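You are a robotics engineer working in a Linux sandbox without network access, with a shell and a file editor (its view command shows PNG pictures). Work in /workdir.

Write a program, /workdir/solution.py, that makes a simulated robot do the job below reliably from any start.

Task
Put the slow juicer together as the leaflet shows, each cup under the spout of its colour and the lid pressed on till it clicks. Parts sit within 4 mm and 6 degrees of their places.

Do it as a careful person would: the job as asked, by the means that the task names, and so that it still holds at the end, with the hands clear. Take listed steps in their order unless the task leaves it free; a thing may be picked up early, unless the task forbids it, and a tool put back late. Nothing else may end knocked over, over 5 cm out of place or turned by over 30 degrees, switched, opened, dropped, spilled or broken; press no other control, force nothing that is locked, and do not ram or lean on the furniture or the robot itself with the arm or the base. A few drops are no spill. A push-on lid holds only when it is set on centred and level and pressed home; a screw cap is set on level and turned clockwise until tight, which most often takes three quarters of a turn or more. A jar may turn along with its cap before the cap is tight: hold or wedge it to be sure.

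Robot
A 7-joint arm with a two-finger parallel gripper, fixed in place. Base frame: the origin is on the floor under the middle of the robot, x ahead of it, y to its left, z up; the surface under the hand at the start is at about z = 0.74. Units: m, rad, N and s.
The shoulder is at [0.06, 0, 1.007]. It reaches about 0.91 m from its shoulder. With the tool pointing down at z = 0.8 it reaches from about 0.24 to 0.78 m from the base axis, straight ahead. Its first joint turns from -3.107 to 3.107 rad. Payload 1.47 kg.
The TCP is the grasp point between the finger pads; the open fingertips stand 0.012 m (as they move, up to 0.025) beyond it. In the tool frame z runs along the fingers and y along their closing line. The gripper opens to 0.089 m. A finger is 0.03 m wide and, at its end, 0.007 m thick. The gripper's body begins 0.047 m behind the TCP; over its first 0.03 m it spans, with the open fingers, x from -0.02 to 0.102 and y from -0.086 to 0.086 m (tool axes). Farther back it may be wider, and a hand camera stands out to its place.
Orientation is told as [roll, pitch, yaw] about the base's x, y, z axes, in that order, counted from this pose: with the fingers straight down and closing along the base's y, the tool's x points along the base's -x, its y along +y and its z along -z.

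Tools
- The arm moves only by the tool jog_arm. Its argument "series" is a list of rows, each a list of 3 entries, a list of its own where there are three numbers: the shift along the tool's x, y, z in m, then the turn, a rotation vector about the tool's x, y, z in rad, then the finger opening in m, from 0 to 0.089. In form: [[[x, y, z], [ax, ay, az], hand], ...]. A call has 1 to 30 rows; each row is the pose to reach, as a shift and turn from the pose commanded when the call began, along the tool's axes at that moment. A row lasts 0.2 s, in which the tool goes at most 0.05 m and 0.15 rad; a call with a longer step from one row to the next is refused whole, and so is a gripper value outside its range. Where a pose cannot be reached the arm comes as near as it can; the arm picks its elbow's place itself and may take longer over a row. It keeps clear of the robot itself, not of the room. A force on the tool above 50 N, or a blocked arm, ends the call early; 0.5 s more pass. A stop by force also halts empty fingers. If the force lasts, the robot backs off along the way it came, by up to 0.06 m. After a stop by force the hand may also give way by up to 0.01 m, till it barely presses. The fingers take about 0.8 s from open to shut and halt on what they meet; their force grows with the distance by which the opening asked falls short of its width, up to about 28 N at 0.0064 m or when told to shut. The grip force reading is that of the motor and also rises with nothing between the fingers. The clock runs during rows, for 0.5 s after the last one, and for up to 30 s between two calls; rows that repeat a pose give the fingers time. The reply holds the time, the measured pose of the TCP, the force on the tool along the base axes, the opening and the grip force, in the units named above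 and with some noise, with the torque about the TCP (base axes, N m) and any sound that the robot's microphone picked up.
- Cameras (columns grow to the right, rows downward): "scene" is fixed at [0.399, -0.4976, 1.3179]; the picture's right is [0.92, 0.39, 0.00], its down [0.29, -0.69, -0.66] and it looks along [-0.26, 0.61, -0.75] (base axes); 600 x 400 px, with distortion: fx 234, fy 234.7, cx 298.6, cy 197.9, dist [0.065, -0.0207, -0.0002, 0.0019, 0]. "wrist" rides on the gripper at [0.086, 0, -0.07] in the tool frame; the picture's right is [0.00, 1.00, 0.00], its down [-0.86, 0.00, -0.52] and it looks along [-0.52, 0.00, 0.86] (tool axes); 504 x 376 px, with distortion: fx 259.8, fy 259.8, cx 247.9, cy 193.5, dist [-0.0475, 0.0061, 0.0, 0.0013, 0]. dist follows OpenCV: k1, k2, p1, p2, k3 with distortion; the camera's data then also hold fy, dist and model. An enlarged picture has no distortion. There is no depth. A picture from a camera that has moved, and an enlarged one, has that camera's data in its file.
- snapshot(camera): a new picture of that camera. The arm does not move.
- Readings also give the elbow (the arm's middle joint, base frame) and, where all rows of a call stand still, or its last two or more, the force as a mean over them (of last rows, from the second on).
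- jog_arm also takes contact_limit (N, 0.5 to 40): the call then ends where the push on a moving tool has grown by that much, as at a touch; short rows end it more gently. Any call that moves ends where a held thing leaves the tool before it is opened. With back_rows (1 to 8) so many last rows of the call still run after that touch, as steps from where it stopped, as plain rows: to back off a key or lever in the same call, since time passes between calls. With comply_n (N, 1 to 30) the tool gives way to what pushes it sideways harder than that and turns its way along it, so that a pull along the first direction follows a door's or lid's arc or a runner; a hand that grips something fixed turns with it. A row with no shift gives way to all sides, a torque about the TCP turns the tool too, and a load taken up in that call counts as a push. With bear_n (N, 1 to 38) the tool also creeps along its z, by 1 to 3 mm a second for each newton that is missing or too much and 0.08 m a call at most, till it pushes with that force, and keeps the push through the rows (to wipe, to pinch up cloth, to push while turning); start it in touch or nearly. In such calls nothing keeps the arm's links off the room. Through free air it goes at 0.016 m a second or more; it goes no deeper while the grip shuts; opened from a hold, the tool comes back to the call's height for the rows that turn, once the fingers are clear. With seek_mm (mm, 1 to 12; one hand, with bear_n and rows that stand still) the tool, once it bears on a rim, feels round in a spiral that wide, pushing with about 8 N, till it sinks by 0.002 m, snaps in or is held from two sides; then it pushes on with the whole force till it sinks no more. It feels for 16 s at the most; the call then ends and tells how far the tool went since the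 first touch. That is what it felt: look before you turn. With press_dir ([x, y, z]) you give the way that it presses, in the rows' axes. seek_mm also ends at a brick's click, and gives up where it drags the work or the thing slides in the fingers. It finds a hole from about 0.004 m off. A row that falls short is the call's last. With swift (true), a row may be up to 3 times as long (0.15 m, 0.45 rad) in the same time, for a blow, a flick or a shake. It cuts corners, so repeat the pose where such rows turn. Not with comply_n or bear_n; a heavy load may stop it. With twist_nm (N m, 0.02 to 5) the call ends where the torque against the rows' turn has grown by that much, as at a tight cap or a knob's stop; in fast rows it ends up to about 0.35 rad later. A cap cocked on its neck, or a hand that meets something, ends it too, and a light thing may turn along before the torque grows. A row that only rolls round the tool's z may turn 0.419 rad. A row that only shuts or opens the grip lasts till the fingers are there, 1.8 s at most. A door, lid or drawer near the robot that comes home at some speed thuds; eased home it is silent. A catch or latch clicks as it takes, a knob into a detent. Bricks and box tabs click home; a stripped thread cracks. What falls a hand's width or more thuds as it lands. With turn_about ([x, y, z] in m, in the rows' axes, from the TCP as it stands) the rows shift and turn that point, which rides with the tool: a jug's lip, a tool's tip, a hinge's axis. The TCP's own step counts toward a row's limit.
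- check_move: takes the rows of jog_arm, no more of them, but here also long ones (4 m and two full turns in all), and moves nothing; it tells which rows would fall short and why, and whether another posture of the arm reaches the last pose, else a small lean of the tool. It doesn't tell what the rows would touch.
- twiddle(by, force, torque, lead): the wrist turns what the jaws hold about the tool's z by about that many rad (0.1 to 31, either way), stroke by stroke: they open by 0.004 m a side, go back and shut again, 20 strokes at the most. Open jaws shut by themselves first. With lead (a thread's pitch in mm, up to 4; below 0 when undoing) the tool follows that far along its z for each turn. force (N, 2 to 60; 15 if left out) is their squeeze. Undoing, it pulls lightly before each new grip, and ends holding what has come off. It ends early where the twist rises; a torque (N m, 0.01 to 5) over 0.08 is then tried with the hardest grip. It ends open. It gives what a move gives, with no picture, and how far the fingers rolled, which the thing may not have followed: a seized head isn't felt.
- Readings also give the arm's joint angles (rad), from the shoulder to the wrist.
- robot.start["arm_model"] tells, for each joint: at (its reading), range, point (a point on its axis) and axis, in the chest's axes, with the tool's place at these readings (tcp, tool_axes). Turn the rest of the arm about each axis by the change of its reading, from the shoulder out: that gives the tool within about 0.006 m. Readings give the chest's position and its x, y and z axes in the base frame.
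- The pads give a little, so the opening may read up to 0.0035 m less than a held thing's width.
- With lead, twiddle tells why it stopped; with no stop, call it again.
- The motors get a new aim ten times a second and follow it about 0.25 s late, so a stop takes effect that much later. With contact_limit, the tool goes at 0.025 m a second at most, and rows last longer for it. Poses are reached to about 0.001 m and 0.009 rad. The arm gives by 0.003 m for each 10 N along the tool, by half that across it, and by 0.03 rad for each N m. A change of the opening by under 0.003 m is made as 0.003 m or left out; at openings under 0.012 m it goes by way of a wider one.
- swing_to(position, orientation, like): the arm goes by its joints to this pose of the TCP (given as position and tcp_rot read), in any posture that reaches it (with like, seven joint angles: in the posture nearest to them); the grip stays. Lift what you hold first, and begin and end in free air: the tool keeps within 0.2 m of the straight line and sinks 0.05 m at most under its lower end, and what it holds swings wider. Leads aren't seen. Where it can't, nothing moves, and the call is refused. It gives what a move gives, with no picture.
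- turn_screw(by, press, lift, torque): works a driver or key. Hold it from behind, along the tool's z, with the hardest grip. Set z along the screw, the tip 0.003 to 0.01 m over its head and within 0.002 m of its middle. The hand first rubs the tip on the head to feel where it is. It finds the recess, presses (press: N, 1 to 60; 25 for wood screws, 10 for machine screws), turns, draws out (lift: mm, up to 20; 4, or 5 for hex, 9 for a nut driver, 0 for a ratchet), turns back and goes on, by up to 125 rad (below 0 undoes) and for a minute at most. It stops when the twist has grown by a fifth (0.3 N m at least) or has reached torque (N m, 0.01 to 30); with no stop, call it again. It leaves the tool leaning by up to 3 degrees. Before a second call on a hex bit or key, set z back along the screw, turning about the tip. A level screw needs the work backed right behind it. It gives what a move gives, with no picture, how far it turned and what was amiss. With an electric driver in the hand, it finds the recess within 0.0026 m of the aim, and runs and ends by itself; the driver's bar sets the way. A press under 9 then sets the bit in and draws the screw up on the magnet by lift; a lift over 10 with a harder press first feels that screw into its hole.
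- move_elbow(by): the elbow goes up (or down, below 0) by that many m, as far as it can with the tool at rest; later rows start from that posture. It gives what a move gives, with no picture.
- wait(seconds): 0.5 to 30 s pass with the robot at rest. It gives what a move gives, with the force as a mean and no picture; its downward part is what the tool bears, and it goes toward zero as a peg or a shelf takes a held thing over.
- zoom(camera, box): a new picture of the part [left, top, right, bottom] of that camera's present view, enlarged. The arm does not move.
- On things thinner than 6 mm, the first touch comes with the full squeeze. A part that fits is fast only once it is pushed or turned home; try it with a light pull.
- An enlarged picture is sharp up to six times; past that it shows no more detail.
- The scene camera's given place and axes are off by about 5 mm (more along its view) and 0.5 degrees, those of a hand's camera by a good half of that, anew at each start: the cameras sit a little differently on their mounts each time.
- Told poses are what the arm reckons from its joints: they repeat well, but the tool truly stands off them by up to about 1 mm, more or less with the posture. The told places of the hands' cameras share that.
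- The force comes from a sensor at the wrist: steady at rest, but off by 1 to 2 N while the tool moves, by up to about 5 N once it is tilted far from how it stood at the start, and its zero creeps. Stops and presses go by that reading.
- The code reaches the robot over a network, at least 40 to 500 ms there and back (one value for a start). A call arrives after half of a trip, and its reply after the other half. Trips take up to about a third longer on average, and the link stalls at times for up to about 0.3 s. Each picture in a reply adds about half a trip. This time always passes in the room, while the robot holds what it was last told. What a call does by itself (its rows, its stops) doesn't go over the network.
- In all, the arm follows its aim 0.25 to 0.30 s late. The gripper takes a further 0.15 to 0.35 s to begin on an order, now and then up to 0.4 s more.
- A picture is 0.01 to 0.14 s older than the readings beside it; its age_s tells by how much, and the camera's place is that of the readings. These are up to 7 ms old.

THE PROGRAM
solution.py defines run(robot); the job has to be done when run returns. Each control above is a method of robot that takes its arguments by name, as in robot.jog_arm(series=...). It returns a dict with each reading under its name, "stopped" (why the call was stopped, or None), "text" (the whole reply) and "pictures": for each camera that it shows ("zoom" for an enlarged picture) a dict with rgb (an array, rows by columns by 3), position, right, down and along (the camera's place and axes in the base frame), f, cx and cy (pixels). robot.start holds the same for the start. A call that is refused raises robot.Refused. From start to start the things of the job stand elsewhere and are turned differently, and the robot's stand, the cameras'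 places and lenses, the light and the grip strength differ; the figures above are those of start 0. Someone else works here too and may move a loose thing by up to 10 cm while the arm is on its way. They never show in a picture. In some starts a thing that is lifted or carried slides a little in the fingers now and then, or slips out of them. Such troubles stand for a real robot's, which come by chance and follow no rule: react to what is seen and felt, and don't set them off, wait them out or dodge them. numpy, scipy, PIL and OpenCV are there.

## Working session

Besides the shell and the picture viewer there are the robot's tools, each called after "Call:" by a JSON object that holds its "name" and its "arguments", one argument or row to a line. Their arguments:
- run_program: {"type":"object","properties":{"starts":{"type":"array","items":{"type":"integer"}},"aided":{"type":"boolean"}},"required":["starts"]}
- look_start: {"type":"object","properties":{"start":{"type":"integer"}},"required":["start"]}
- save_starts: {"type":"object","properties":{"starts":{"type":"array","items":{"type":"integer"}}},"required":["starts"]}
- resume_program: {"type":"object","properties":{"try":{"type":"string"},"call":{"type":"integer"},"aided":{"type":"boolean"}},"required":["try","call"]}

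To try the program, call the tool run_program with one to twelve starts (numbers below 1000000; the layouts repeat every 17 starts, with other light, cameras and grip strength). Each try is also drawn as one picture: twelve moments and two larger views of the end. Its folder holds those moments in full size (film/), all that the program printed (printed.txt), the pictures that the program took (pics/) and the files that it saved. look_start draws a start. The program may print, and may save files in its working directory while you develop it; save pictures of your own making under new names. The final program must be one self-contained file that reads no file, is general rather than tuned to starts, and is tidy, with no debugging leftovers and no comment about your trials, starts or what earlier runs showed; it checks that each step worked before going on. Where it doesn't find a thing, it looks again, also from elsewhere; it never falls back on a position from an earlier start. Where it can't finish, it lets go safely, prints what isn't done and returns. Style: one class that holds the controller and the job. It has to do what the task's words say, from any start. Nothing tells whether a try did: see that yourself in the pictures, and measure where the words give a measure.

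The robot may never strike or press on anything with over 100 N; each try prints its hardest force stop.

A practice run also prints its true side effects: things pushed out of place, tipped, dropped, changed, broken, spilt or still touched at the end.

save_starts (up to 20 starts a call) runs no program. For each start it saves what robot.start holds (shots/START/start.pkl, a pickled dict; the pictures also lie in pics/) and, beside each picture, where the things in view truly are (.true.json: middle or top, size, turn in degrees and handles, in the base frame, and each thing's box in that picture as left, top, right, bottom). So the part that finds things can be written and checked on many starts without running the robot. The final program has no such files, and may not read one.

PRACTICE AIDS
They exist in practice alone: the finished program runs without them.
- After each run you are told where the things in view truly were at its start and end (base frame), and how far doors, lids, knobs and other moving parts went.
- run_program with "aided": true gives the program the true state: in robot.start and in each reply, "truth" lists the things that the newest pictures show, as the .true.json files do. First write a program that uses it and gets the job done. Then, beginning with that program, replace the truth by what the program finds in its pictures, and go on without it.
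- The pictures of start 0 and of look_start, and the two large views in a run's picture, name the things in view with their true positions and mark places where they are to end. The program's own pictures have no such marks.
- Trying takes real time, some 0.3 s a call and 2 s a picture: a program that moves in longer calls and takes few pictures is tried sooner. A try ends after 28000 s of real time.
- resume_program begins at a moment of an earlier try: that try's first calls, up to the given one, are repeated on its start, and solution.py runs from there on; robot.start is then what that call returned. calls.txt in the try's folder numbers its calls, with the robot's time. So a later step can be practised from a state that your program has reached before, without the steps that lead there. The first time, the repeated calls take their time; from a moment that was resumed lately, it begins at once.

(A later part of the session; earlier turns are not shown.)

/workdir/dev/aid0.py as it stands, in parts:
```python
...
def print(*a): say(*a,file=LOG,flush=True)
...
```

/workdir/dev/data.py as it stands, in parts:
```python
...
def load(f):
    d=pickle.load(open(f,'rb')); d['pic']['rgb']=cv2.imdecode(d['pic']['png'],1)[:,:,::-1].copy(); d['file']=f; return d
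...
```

View /workdir/runs/018_start109/film.png

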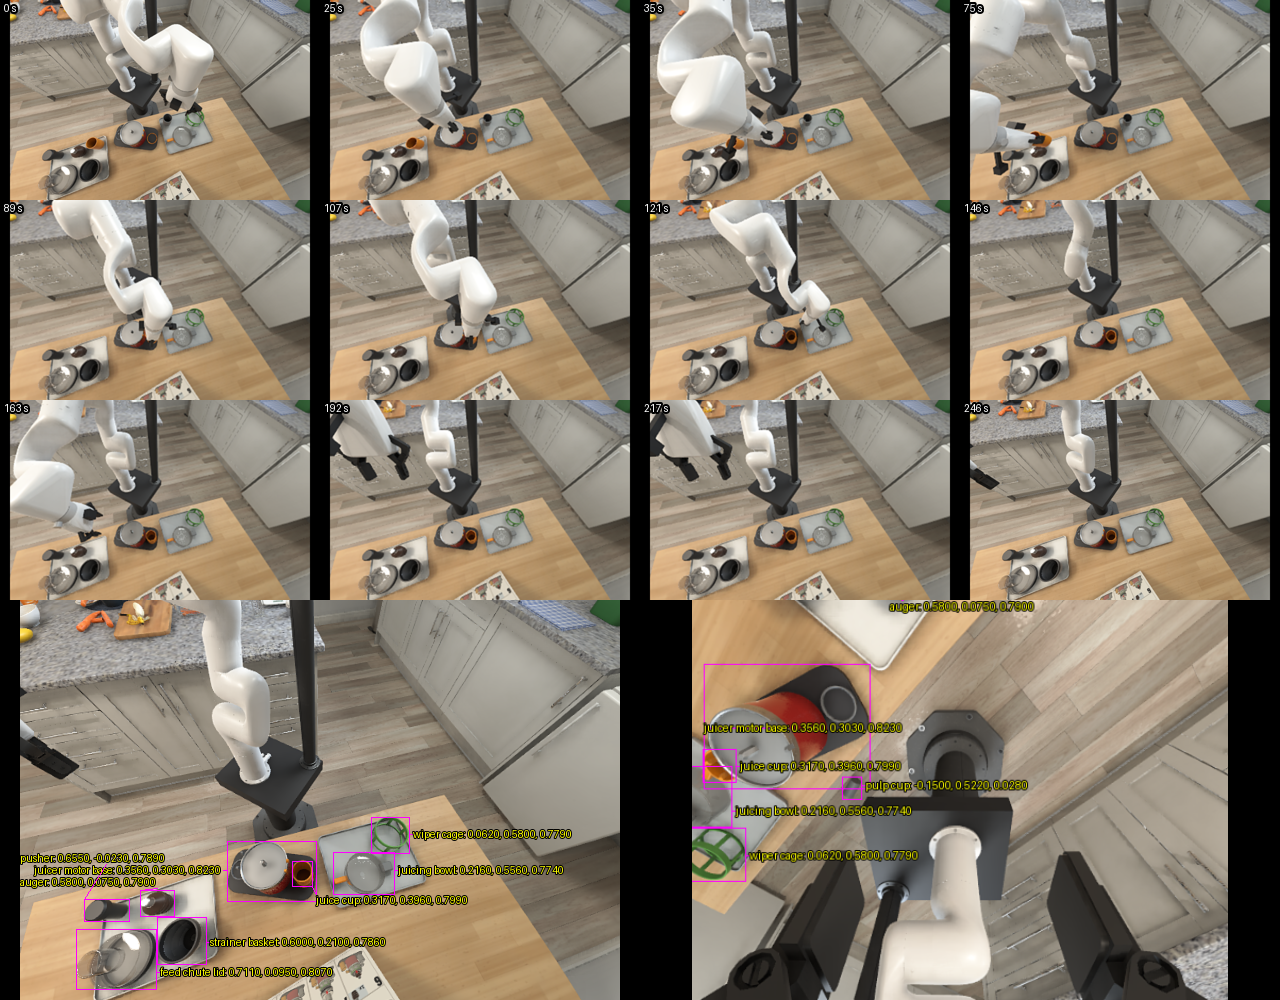

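```bash
cd /workdir && awk '/#5[3-9] /' runs/018_start109/log.txt | cut -c1-300; echo; awk '/#(21[2-7]|22[6-9]|23[0-3]) |^plan pusher/' runs/018_start103/log.txt | cut -c1-300; echo; awk '/#(10[5-9]) /' runs/018_start105/log.txt | cut -c1-300; echo; grep -h "left the tool" -B3 runs/01[4-7]*/log.txt | cut -c1-260
```

```text
still_there pulp cup #53 q 1.17 d [0.2 0.  2.1] [-0.2 -0.1 -0. ] at [0.1761 0.4301 0.7938] err [ 0.1 -0.9  1.8] ttilt 0 tyaw -45.0 yaw 0.0
  #54 jog 6 {'contact_limit': 8} t 114.5 [0.176, 0.4315, 0.8779] [0.007, -0.174, -1.918] F [-0.5, 0.1, 0.2] T [-0.02, -0.08, 0.02] g 0.0788 q [0.21, 2.08, 0.1] 
  #55 jog 15 {'contact_limit': 5} t 118.3 [0.1764, 0.432, 0.8386] [0.007, -0.174, -1.918] F [-0.8, -0.6, 0.4] T [0.1, -0.11, 0.02] g 0.0788 q [0.21, 2.12, 0.12] 
still_there pulp cup #56 q 1.06 d [-0.4  0.  -0.1] [-0.   0.2  0. ] at [0.1759 0.4301 0.7937] err [-0.1 -0.9  1.7] ttilt 0 tyaw -45.0 yaw 0.1
  #57 jog 2  t 121.2 [0.1764, 0.432, 0.8381] [0.007, -0.173, -1.922] F [-0.7, -0.1, 0.0] T [0.02, -0.11, 0.02] g 0.0572 q [0.21, 2.12, 0.12] 
  #58 jog 11  t 124.0 [0.1776, 0.4311, 0.9822] [0.005, -0.171, -1.922] F [-0.8, -0.2, -0.2] T [0.01, -0.11, 0.02] g 0.042 q [0.23, 1.91, 0.09] ['heard: thud', 'stopped in row 11: the held thing left the tool; the commanded pose is now the measured one']
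  #59 jog 2  t 126.2 [0.1775, 0.4315, 0.9819] [0.005, -0.171, -1.92] F [-0.6, 0.0, 0.2] T [0.0, -0.1, 0.02] g 0.0784 q [0.23, 1.91, 0.09] ['heard: thud']

plan pusher 0 0.0 0.0 0.0
still_there pusher #212 q 1.16 d [ 0.7  0.2 -0. ] [-0.  -0.3  0. ] at [0.56   0.0502 0.7901] err [1.  0.2 1.1] ttilt 0 tyaw -97.0 yaw 0.0
  #213 jog 2  t 434.1 [0.5601, 0.0499, 0.8377] [0.002, -0.004, -2.967] F [-0.2, -0.5, 0.5] T [0.05, 0.0, 0.0] g 0.0515 q [-0.04, 2.08, -0.08] 
  #214 jog 11  t 437.2 [0.5601, 0.0498, 0.9809] [0.002, -0.002, -2.967] F [-0.1, -0.4, -0.3] T [0.06, -0.01, -0.01] g 0.0515 q [-0.04, 1.88, -0.08] 
check_grip pusher #215 q 1.20 d [-0.5 -0.5  0. ] [-0.1  0.2  0. ] at [0.5598 0.0497 0.9333] err [ 0.8 -0.3  1.3] ttilt 0 tyaw -97.0 yaw 0.0
  #216 jog 9  t 440.1 [0.5601, 0.0496, 1.109] [0.003, -0.002, -2.965] F [-0.5, -0.5, 0.6] T [0.07, -0.07, -0.01] g 0.0 q [-0.04, 1.52, -0.08] ['heard: thud', 'stopped in row 6: the held thing left the tool; the commanded pose is now the measured one']
  #217 jog 2  t 442.4 [0.5603, 0.0497, 1.1089] [0.003, -0.004, -2.965] F [-0.2, -0.4, 0.1] T [0.06, -0.03, -0.01] g 0.0739 q [-0.04, 1.51, -0.08] 
plan pusher 0 0.0 0.0 0.0
  #226 jog 6 {'contact_limit': 8} t 458.5 [0.5585, 0.0484, 0.8708] [-0.004, 0.002, -2.97] F [-0.2, -0.6, 0.2] T [0.09, -0.02, 0.0] g 0.0739 q [-0.03, 2.06, -0.08] 
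  #227 jog 13 {'contact_limit': 5} t 462.0 [0.5584, 0.049, 0.8366] [0.004, -0.003, -2.97] F [-0.1, -0.3, 0.1] T [0.04, -0.02, 0.0] g 0.0739 q [-0.02, 2.09, -0.08] 
still_there pusher #228 q 1.20 d [0.3 0.1 0.3] [ 0.  -0.2  0. ] at [0.5585 0.0491 0.7899] err [0.5 0.1 0.9] ttilt 0 tyaw -89.0 yaw -0.0
  #229 jog 2  t 465.1 [0.5585, 0.049, 0.8369] [0.004, -0.002, -2.97] F [0.0, -0.3, 0.1] T [0.04, -0.01, 0.0] g 0.0512 q [-0.02, 2.09, -0.08] 
  #230 jog 11  t 468.2 [0.559, 0.0489, 0.9808] [0.004, -0.002, -2.97] F [0.2, -0.4, -0.4] T [0.06, 0.02, 0.0] g 0.0512 q [-0.02, 1.88, -0.07] 
check_grip pusher #231 q 1.10 d [-0.3 -0.4 -0.1] [-0.1  0.1  0. ] at [0.5588 0.0487 0.9337] err [ 0.8 -0.3  0.7] ttilt 0 tyaw -89.0 yaw -0.0
  #232 jog 9  t 471.3 [0.5587, 0.0488, 1.1642] [0.004, -0.005, -2.969] F [-0.1, -0.3, 0.5] T [0.05, -0.02, 0.0] g 0.0006 q [-0.02, 1.28, -0.08] ['heard: thud', 'stopped in row 8: the held thing left the tool; the commanded pose is now the measured one']
  #233 jog 2  t 473.4 [0.5589, 0.0487, 1.1641] [0.004, -0.005, -2.969] F [-0.1, -0.2, 0.2] T [0.04, -0.01, 0.0] g 0.0739 q [-0.02, 1.28, -0.08] ['heard: thud, thud']

  #105 jog 2  t 208.4 [0.0779, 0.6198, 0.819] [-0.003, -0.007, -1.477] F [0.0, 0.4, 0.7] T [-0.09, -0.03, 0.0] g 0.0061 q [0.04, 1.53, -0.11] 
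  #106 jog 11  t 211.4 [0.0778, 0.6198, 0.9631] [-0.003, -0.007, -1.477] F [-0.2, 0.7, 0.1] T [-0.1, -0.04, 0.0] g 0.0061 q [0.07, 1.32, -0.1] 
check_grip cage #107 q 1.26 d [ 0.6 -1.1 -0.2] [-0.1  0.4  0.5] at [0.028  0.6143 0.9237] err [-0.  -0.7  0.7] ttilt 0 tyaw -44.0 yaw 15.7
  #108 jog 5  t 213.6 [0.0777, 0.6195, 1.0426] [-0.003, -0.007, -1.477] F [-0.2, 0.4, -0.2] T [-0.05, -0.04, -0.01] g 0.0061 q [0.08, 1.06, -0.1] 
  #109 jog 21  t 216.3 [0.2729, 0.5165, 1.042] [-0.005, -0.003, -2.021] F [-0.1, 0.5, 0.3] T [-0.08, 0.01, 0.0] g 0.0 q [-0.12, 1.46, 0.03] ['heard: thud', 'stopped in row 11: the held thing left the tool; the commanded pose is now the measured one']

  #214 jog 2  t 388.3 [0.5582, 0.0525, 0.8364] [-0.005, -0.002, -3.105] F [0.2, 0.0, 0.0] T [0.01, 0.06, -0.01] g 0.0516 q [-0.05, 2.09, 0.05] 
  #215 jog 11  t 391.3 [0.558, 0.0532, 0.9813] [-0.005, -0.002, -3.105] F [0.1, 0.0, -0.8] T [0.01, 0.04, 0.0] g 0.0516 q [-0.05, 1.88, 0.06] 
lift pusher in hand d(tool x,y; up) [0.1 0.4 0. ] tilt 0 dyaw -0.1
  #217 jog 9  t 394.1 [0.558, 0.0545, 1.1665] [0.002, -0.004, -3.105] F [0.3, 0.0, -0.3] T [0.0, 0.08, -0.01] g 0.0188 q [-0.04, 1.27, 0.07] ['heard: thud', 'stopped in row 8: the held thing left the tool; the commanded pose is now the measured one']
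--
  #182 jog 20 {'contact_limit': 5} t 361.7 [0.7031, -0.2465, 0.8518] [-0.005, 0.084, 2.784] F [0.1, -0.1, 0.0] T [0.02, 0.02, 0.01] g 0.0728 q [-0.04, 1.2, -0.03] 
still_there lid #183 q 1.22 d [-0.2 -0.1 -0.1] [0. 0. 0.] at [ 0.7036 -0.2466  0.8068] err [ 0.6 -0.6 -0.2] ttilt 0 tyaw -93.0 yaw 0.0
  #184 jog 2  t 364.5 [0.7032, -0.2463, 0.8521] [-0.005, 0.084, 2.784] F [-0.2, 0.2, 0.1] T [-0.01, 0.0, 0.01] g 0.0508 q [-0.04, 1.2, -0.03] 
  #185 jog 11  t 366.4 [0.7028, -0.2459, 0.9239] [-0.005, 0.086, 2.784] F [0.0, -0.3, -0.3] T [0.05, 0.0, 0.01] g 0.0287 q [-0.04, 1.08, -0.03] ['stopped in row 5: the held thing left the tool; the commanded pose is now the measured one']
```

```bash
cd /workdir && cp solution.py dev/sol_018.py && cat > solution.py <<'EOF'
import numpy as np
OPEN=.0545
def run(robot):
    def show(r): print(r['time'],r['position'],r['finger_gap'],r['grip_force'],r['stopped'],r.get('heard'))
    def truth():
        r=robot.zoom(camera='scene',box=[0,0,600,400])
        print([(x['name'],x['centre'],x['tilt']) for x in r['truth'] if x['name']=='pulp cup'])
    show(robot.jog_arm(series=[[[0,0,0],[0,0,0],OPEN]]*2))
    from scipy.spatial.transform import Rotation as R
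    M=R.from_euler('xyz',robot.start['tcp_rot']).as_matrix()@np.diag([-1,1,-1])
    up=M[2]
    show(robot.jog_arm(series=[[(up*.0144*min(k,10)).tolist(),[0,0,0],OPEN] for k in range(1,12)]))
    truth()
    show(robot.jog_arm(series=[[(up*.0144*min(k,10)).tolist(),[0,0,0],OPEN] for k in range(1,12)]))
    truth()
EOF
```

```text
(no output)
```

Call:
{"name": "resume_program", "arguments": {
  "try": "018_start109",
  "call": 56,
  "aided": true
}}

```text
start 109: the program ran to its end; ended at 128 s after 5 calls; force stops 0; side effects: none; picture: runs/019_start109/film.png
truly, at the start (base frame, m): juicer motor base middle [0.356, 0.303, 0.823], turned 113.0 degrees; juice cup middle [0.504, 0.132, 0.792], turned -42.0 degrees; pulp cup middle [0.176, 0.431, 0.792], turned -45.0 degrees; juicing bowl middle [0.216, 0.556, 0.774], turned -45.0 degrees; wiper cage middle [0.062, 0.58, 0.779], turned -45.0 degrees; strainer basket middle [0.6, 0.21, 0.786], turned -42.0 degrees; auger middle [0.58, 0.075, 0.79], turned -42.0 degrees; pusher middle [0.655, -0.023, 0.789], turned 3.0 degrees; feed chute lid middle [0.711, 0.095, 0.807], turned -42.0 degrees; grey drying tray middle [0.158, 0.554, 0.746], turned -45.0 degrees
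truly, at the end (base frame, m): juicer motor base middle [0.356, 0.303, 0.823], turned 113.0 degrees; juice cup middle [0.317, 0.396, 0.799], turned 64.0 degrees; pulp cup middle [0.177, 0.43, 0.792], turned -76.0 degrees; juicing bowl middle [0.216, 0.556, 0.774], turned -45.0 degrees; wiper cage middle [0.062, 0.58, 0.779], turned -45.0 degrees; strainer basket middle [0.6, 0.21, 0.786], turned -42.0 degrees; auger middle [0.58, 0.075, 0.79], turned -42.0 degrees; pusher middle [0.655, -0.023, 0.789], turned 3.0 degrees; feed chute lid middle [0.711, 0.095, 0.807], turned -42.0 degrees; grey drying tray middle [0.158, 0.554, 0.746], turned -45.0 degrees
120.7 [0.1765, 0.4318, 0.8388] 0.0572 17.9 None None
123.8 [0.1772, 0.4314, 0.982] 0.0548 0.0 stopped in row 11: the held thing left the tool; the commanded pose is now the measured one thud
[('pulp cup', [0.177, 0.43, 0.792], 0)]
127.2 [0.1776, 0.4307, 1.126] 0.0548 0.0 None None
[('pulp cup', [0.177, 0.43, 0.792], 0)]
```

```bash
cd /workdir && cat > solution.py <<'EOF'
import numpy as np
OPEN=.049
def run(robot):
    def show(r): print(r['time'],r['position'],r['finger_gap'],r['grip_force'],r['stopped'],r.get('heard'))
    def truth():
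        r=robot.zoom(camera='scene',box=[0,0,600,400])
        print([(x['name'],x['centre'],x['tilt']) for x in r['truth'] if x['name']=='pusher'])
    show(robot.jog_arm(series=[[[0,0,0],[0,0,0],OPEN]]*2))
    from scipy.spatial.transform import Rotation as R
    M=R.from_euler('xyz',robot.start['tcp_rot']).as_matrix()@np.diag([-1,1,-1])
    up=M[2]
    show(robot.jog_arm(series=[[(up*.0144*min(k,10)).tolist(),[0,0,0],OPEN] for k in range(1,12)]))
    truth()
    show(robot.jog_arm(series=[[(up*.19*(1-np.cos(np.pi*k/9))/2).tolist(),[0,0,0],OPEN] for k in range(1,10)]))
    robot.wait(seconds=2)
    truth()
EOF
```

```text
(no output)
```

Call:
{"name": "resume_program", "arguments": {
  "try": "018_start103",
  "call": 228,
  "aided": true
}}

```text
start 103: the program ran to its end; ended at 478 s after 6 calls; force stops 0; side effects: none; picture: runs/020_start103/film.png
truly, at the start (base frame, m): juicer motor base middle [0.345, 0.43, 0.823], turned -45.0 degrees; juice cup middle [0.318, 0.237, 0.787], turned -21.0 degrees; pulp cup middle [0.157, 0.417, 0.787], turned 36.0 degrees; juicing bowl middle [0.146, 0.626, 0.774], turned -45.0 degrees; wiper cage middle [-0.008, 0.651, 0.779], turned -45.0 degrees; strainer basket middle [0.536, 0.274, 0.786], turned -64.0 degrees; auger middle [0.501, 0.125, 0.79], turned -39.0 degrees; pusher middle [0.559, 0.05, 0.789], turned -97.0 degrees; feed chute lid middle [0.632, 0.15, 0.807], turned -39.0 degrees
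truly, at the end (base frame, m): juicer motor base middle [0.345, 0.43, 0.823], turned -45.0 degrees; juice cup middle [0.416, 0.358, 0.799], turned -82.0 degrees; pulp cup middle [0.272, 0.501, 0.799], turned 81.0 degrees; juicing bowl middle [0.345, 0.429, 0.904], turned -46.0 degrees; wiper cage middle [0.345, 0.43, 0.913], turned -105.0 degrees; strainer basket middle [0.344, 0.43, 0.92], turned -28.0 degrees; auger middle [0.345, 0.43, 0.928], turned 17.0 degrees; pusher middle [0.611, 0.089, 0.769], turned -59.0 degrees; feed chute lid middle [0.345, 0.429, 0.985], turned 5.0 degrees; white drying tray middle [0.551, 0.164, 0.746], turned -39.0 degrees
468.6 [0.5586, 0.0492, 0.8369] 0.0512 4.5 None None
471.9 [0.5583, 0.0485, 0.9808] 0.0512 4.8 None None
[('pusher', [0.558, 0.049, 0.933], 0)]
475.0 [0.5587, 0.049, 1.1651] 0.0486 0.0 stopped in row 9: the held thing left the tool; the commanded pose is now the measured one thud
[('pusher', [0.611, 0.089, 0.769], 85)]
```

```bash
cd /workdir && cp dev/sol_018.py solution.py && cat > dev/mv.py <<'EOF'
import pickle,glob,numpy as np,re
N={'juice cup':'juice-cup','pulp cup':'pulp-cup','juicing bowl':'bowl','wiper cage':'cage','strainer basket':'strainer','auger':'auger','feed chute lid':'lid','pusher':'pusher','juicer motor base':'base','slow juicer leaflet':'leaflet','white drying tray':'wt','grey drying tray':'gt'}
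import sys
for d in sorted(sum([glob.glob(f'runs/{a}*') for a in sys.argv[1:]],[])):
    first={};last={};done=set();out=[]
    for f in sorted(glob.glob(d+'/*.pkl')):
        p=pickle.load(open(f,'rb')); b=f.split('/')[-1][:-4]
        tr=p.get('truth',{})
        if isinstance(tr,list): tr={x['name']:x for x in tr}
        for n,x in tr.items():
            c=np.array(x['centre'])
            if n in done: continue
            if n not in first: first[n]=c
            dd=c-first[n]
            if abs(dd[2])>.012: done.add(n)
            elif np.hypot(*dd[:2])>.01: out.append(f'{N.get(n,n)} {np.hypot(*dd[:2]):.3f} {last[n]} -> {b}'); done.add(n)
            last[n]=b
    if out: print(d[5:],out)
EOF
python dev/mv.py 014 015 016 017 018; python - <<'EOF'
import pickle,glob,numpy as np
for d in sorted(glob.glob('/workdir/runs/018*'))+sorted(glob.glob('/workdir/runs/017*')):
    t=pickle.load(open(sorted(glob.glob(d+'/*.pkl'))[7],'rb'))['alltruth']
    b=np.array(t['juicer motor base']['centre']); l=t.get('slow juicer leaflet')
    print(d[-8:],b[:2].round(2),round(np.hypot(b[0]-.06,b[1]),2),t['juicer motor base']['yaw'],l and (np.round(np.array(l['centre'])-b,3).tolist(),l['size'],l['yaw']),[ (x['size'],x['foot_top_z']) for n,x in t.items() if 'tray' in n][:1], [n for n in t if n not in('juice cup','pulp cup','juicing bowl','wiper cage','strainer basket','auger','feed chute lid','pusher','juicer motor base','slow juicer leaflet','white drying tray','grey drying tray')])
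EOF
```

```text
014_start20 ['pusher 0.093 v054_pusher_look -> v055_pusher_near']
015_start18 ['juice-cup 0.089 v009_juice-cup_look -> v010_juice-cup_near', 'cage 0.019 v033_cage_near -> v034_survey', 'lid 0.024 v057_lid_near -> v058_survey']
016_start25 ['juice-cup 0.057 v009_juice-cup_look -> v010_survey']
016_start26 ['cage 0.097 v029_cage_look -> v030_cage_near']
016_start28 ['pulp-cup 0.068 v016_pulp-cup_look -> v017_survey']
016_start31 ['juice-cup 0.031 v009_juice-cup_look -> v010_juice-cup_near']
016_start32 ['bowl 0.052 v023_bowl_look -> v024_survey']
016_start34 ['bowl 0.039 v023_bowl_look -> v024_bowl_near']
017_start67 ['auger 0.080 v142_auger_stillthere -> v145_auger_stillthere']
018_start108 ['juice-cup 0.063 v027_juice-cup_stillthere -> v030_juice-cup_stillthere']
start102 [0.5  0.16] 0.47 -90.0 ([0.299, 0.071, 0.05], [0.42, 0.193, 0.265], -93.0) [([0.3, 0.23, 0.013], [0.74, 0.753])] []
start103 [0.34 0.43] 0.52 -45.0 ([0.234, 0.178, 0.05], [0.42, 0.193, 0.265], -50.0) [([0.3, 0.23, 0.013], [0.74, 0.753])] []
start104 [0.39 0.39] 0.51 -50.0 ([0.189, 0.216, 0.05], [0.42, 0.193, 0.265], -49.0) [([0.3, 0.23, 0.013], [0.74, 0.753])] []
start105 [0.39 0.38] 0.51 -170.0 ([0.226, 0.204, 0.05], [0.42, 0.193, 0.265], -51.0) [([0.3, 0.23, 0.013], [0.74, 0.753])] []
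start106 [0.44 0.39] 0.54 -50.0 ([0.151, 0.278, 0.05], [0.42, 0.193, 0.265], -63.0) [([0.3, 0.23, 0.013], [0.74, 0.753])] []
start107 [0.6  0.17] 0.57 -92.0 ([0.298, 0.035, 0.05], [0.42, 0.193, 0.265], -98.0) [([0.3, 0.23, 0.013], [0.74, 0.753])] []
start108 [0.51 0.38] 0.59 -122.0 ([0.136, 0.313, 0.05], [0.42, 0.193, 0.265], -54.0) [([0.3, 0.23, 0.013], [0.74, 0.753])] []
start109 [0.36 0.3 ] 0.42 113.0 ([0.252, 0.278, 0.05], [0.42, 0.193, 0.265], -35.0) [([0.3, 0.23, 0.013], [0.74, 0.753])] []
start110 [0.55 0.16] 0.51 -90.0 ([0.3, 0.048, 0.05], [0.42, 0.193, 0.265], -75.0) [([0.3, 0.23, 0.013], [0.74, 0.753])] []
_start35 [0.34 0.43] 0.52 -45.0 ([0.234, 0.178, 0.05], [0.42, 0.193, 0.265], -50.0) [([0.3, 0.23, 0.013], [0.74, 0.753])] []
_start67 [0.7 0.1] 0.65 -172.0 ([0.302, 0.077, 0.05], [0.42, 0.193, 0.265], -80.0) [([0.3, 0.23, 0.013], [0.74, 0.753])] []
```

```bash
cd /workdir && cat runs/01[78]*/log.txt | grep "^left" | awk '{v=$NF; $NF=""; a[$0]=a[$0]" "v} END{for(k in a) print k":"a[k]}'; awk '/#(8[5-9]|9[0-5]) |^left bowl|^plan bowl/' runs/018_start102/log.txt | cut -c1-220; cat runs/01[78]*/log.txt | grep "^plan" | awk '{k=$2" "$(NF-2); a[$2]=a[$2]" "$(NF-2)"/"$(NF-1)} END{for(k in a) print k":"a[k]}'; cat dev/data.py dev/vw.py
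```

```text
left lid : 0.1 0.5 -0.5 -0.0 0.8 0.3 0.2 0.5 -0.8 0.2
left cage : 0.2 0.1 0.2 0.3 0.6 -0.1 0.0 0.0 -0.2 -0.1
left pulp cup : 0.4 0.7 -0.1 -0.6 0.2 0.2 0.3 -0.1 0.1 0.5
left pusher : 0.6 -0.6 0.4 0.5 0.4 0.9 0.2 -0.4 0.9
left strainer : 0.7 0.1 1.0 0.7 1.1 0.4 0.3 1.4 -0.9 0.8
left bowl : 0.8 1.0 6.1 -1.5 0.5 1.1 2.6 -0.6 -0.6 7.9
left juice cup : 0.2 1.0 2.3 0.1 -0.1 0.3 -0.0 0.3 0.2 -0.2 0.3
left auger : 15.0 15.9 15.5 15.2 6.6 15.8 14.9 15.8 16.0 16.0
plan bowl 0.0562 0.0 0.0 0.0
  #85 jog 14  t 172.6 [0.5262, 0.1131, 0.9982] [0.005, 0.0, -2.609] F [0.2, 0.3, -2.0] T [-0.15, -0.01, 0.0] g 0.0051 q [-0.11, 1.94, -0.29] 
  #86 jog 3  t 174.0 [0.5257, 0.1133, 0.9821] [-0.006, -0.002, -2.602] F [0.2, 0.4, -1.6] T [-0.15, -0.01, 0.0] g 0.0051 q [-0.12, 1.97, -0.31] 
check_grip bowl #87 q 0.93 d [ 0.7 -0.5  1. ] [-0.4 -0.4 -0.3] at [0.4982 0.1604 0.9571] err [ 1.2 -1.6  1.1] ttilt 0 tyaw -90.0 yaw -90.1
  #88 jog 4  t 176.2 [0.5258, 0.1141, 0.9677] [0.004, 0.01, -2.603] F [0.3, 0.4, -1.8] T [-0.16, 0.0, 0.0] g 0.0051 q [-0.11, 2.01, -0.3] 
  #89 jog 2  t 177.4 [0.5244, 0.1131, 0.9675] [0.0, 0.002, -2.592] F [-0.1, 0.3, -1.7] T [-0.13, -0.04, 0.0] g 0.0051 q [-0.11, 2.01, -0.31] 
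  #90 jog 2  t 178.6 [0.5257, 0.1129, 0.9672] [0.003, 0.016, -2.602] F [0.1, 0.0, -1.8] T [-0.1, -0.02, -0.01] g 0.0051 q [-0.11, 2.02, -0.3] 
  #91 jog 20 {'contact_limit': 4} t 183.1 [0.5256, 0.113, 0.9355] [0.003, 0.007, -2.599] F [0.7, -0.5, -1.8] T [-0.22, -0.03, 0.01] g 0.0051 q [-0.11, 2.07, -0.31] ['stopped in row 19: the force on the tool changed by as
check_grip bowl #92 q 0.93 d [-0.2  0.1  1.4] [-0.5  0.2 -0.6] at [0.4984 0.1599 0.9114] err [ 1.4 -1.1  2.4] ttilt 0 tyaw -90.0 yaw -90.6
left bowl 6.1
  #93 jog 2  t 185.1 [0.526, 0.1139, 0.9359] [0.001, 0.007, -2.599] F [0.1, 0.4, 0.1] T [-0.06, 0.03, 0.01] g 0.0269 q [-0.11, 2.06, -0.31] 
  #94 jog 6  t 187.2 [0.525, 0.1138, 0.9757] [0.001, 0.007, -2.599] F [0.0, 0.3, -0.4] T [-0.05, 0.01, 0.0] g 0.0269 q [-0.11, 1.99, -0.3] 
  #95 jog 3  t 188.6 [0.525, 0.114, 1.0163] [0.001, 0.007, -2.599] F [0.2, 0.4, -0.2] T [-0.06, 0.03, 0.0] g 0.0269 q [-0.1, 1.9, -0.3] 
strainer: 0.0/0.0 0.0/0.0 0.0/0.0 0.0/0.0 0.0/0.0 0.0/0.0 0.0/0.0 0.0/0.0 0.0/0.0 0.0/0.0
lid: 0.0/0.0 5.0/0.1 5.0/0.1 0.0/0.0 0.0/0.0 0.0/0.0 0.0/0.0 0.0/0.0 0.0/0.0 10.0/0.3 0.0/0.0
pulp: -10.0/0.9 10.0/59.1 -10.0/0.9 -10.0/0.9 -10.0/0.9 -10.0/0.8 -10.0/0.9 -10.0/0.9 0.0/1.5 -10.0/0.9 -10.0/0.9 -10.0/1.2 -20.0/1.4 -20.0/1.4 -20.0/1.4 -20.0/1.4 -20.0/1.4 -10.0/0.9
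auger: 0.0/0.0 5.0/0.2 5.0/0.2 0.0/0.0 0.0/0.0 0.0/0.0 0.0/0.0 0.0/0.0 0.0/0.0 0.0/0.0 0.0/0.0
pusher: 0.0/0.0 15.0/0.8 0.0/0.0 0.0/0.0 0.0/0.0 0.0/0.0 0.0/0.0 0.0/0.0 5.0/0.1 5.0/0.2 0.0/0.0
cage: 0.0/0.0 10.0/0.5 0.0/0.0 0.0/0.0 0.0/0.0 0.0/0.0 0.0/0.0 0.0/0.0 0.0/0.0 0.0/0.0 0.0/0.0
bowl: 0.0/0.0 10.0/0.4 0.0/0.0 0.0/0.0 0.0/0.0 0.0/0.0 0.0/0.0 0.0/0.0 0.0/0.0 0.0/0.0
juice: -10.0/0.9 30.0/3.1 -10.0/0.9 -10.0/0.9 -10.0/0.9 -10.0/1.2 -10.0/0.9 -10.0/0.9 -20.0/1.8 -20.0/1.8 -10.0/0.8 -10.0/0.9
import pickle,glob,cv2,numpy as np,os,sys
sys.path.insert(0,'/workdir/dev')
from main0 import frame,turned,raised,turn_of,moved,wrap,inverse,X,Y,Z
NAMES={'base':'juicer motor base','juice cup':'juice cup','pulp cup':'pulp cup','bowl':'juicing bowl','cage':'wiper cage','strainer':'strainer basket','auger':'auger','lid':'feed chute lid','pusher':'pusher'}
RUNS=sorted(glob.glob('/workdir/runs/01[456]_*'))
def load(f):
    d=pickle.load(open(f,'rb')); d['pic']['rgb']=cv2.imdecode(d['pic']['png'],1)[:,:,::-1].copy(); d['file']=f; return d
def files(run,pat): return sorted(glob.glob(f'{run}/v*_{pat.replace(" ","-")}.pkl'))
def true_pose(d,name,key='alltruth'):
    t=d[key][NAMES[name]]
    return frame([*t['centre'][:2],t['foot_top_z'][0]],np.radians(t['yaw'])*Z)
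def montage(ims,cols,sc=1,out='/workdir/dev/a.png'):
    ims=[cv2.resize(i,None,fx=sc,fy=sc,interpolation=cv2.INTER_AREA) if sc!=1 else i for i in ims]
    while len(ims)%cols: ims.append(np.zeros_like(ims[0]))
    cv2.imwrite(out,np.vstack([np.hstack(ims[i:i+cols]) for i in range(0,len(ims),cols)])[:,:,::-1])
import sys,pickle,cv2,numpy as np,glob
cols=int(sys.argv[1]); sc=float(sys.argv[2]); ims=[]
for f in sys.argv[3:]:
    d=pickle.load(open(f,'rb')); im=cv2.imdecode(d['pic']['png'],1)
    im=cv2.resize(im,(int(504*sc),int(376*sc)),interpolation=cv2.INTER_AREA)
    cv2.putText(im,f.split('start')[-1][:-4],(3,12),cv2.FONT_HERSHEY_SIMPLEX,0.4,(0,255,255),1); ims.append(im)
while len(ims)%cols: ims.append(np.zeros_like(ims[0]))
cv2.imwrite('/workdir/dev/a.png',np.vstack([np.hstack(ims[i:i+cols]) for i in range(0,len(ims),cols)]))
```

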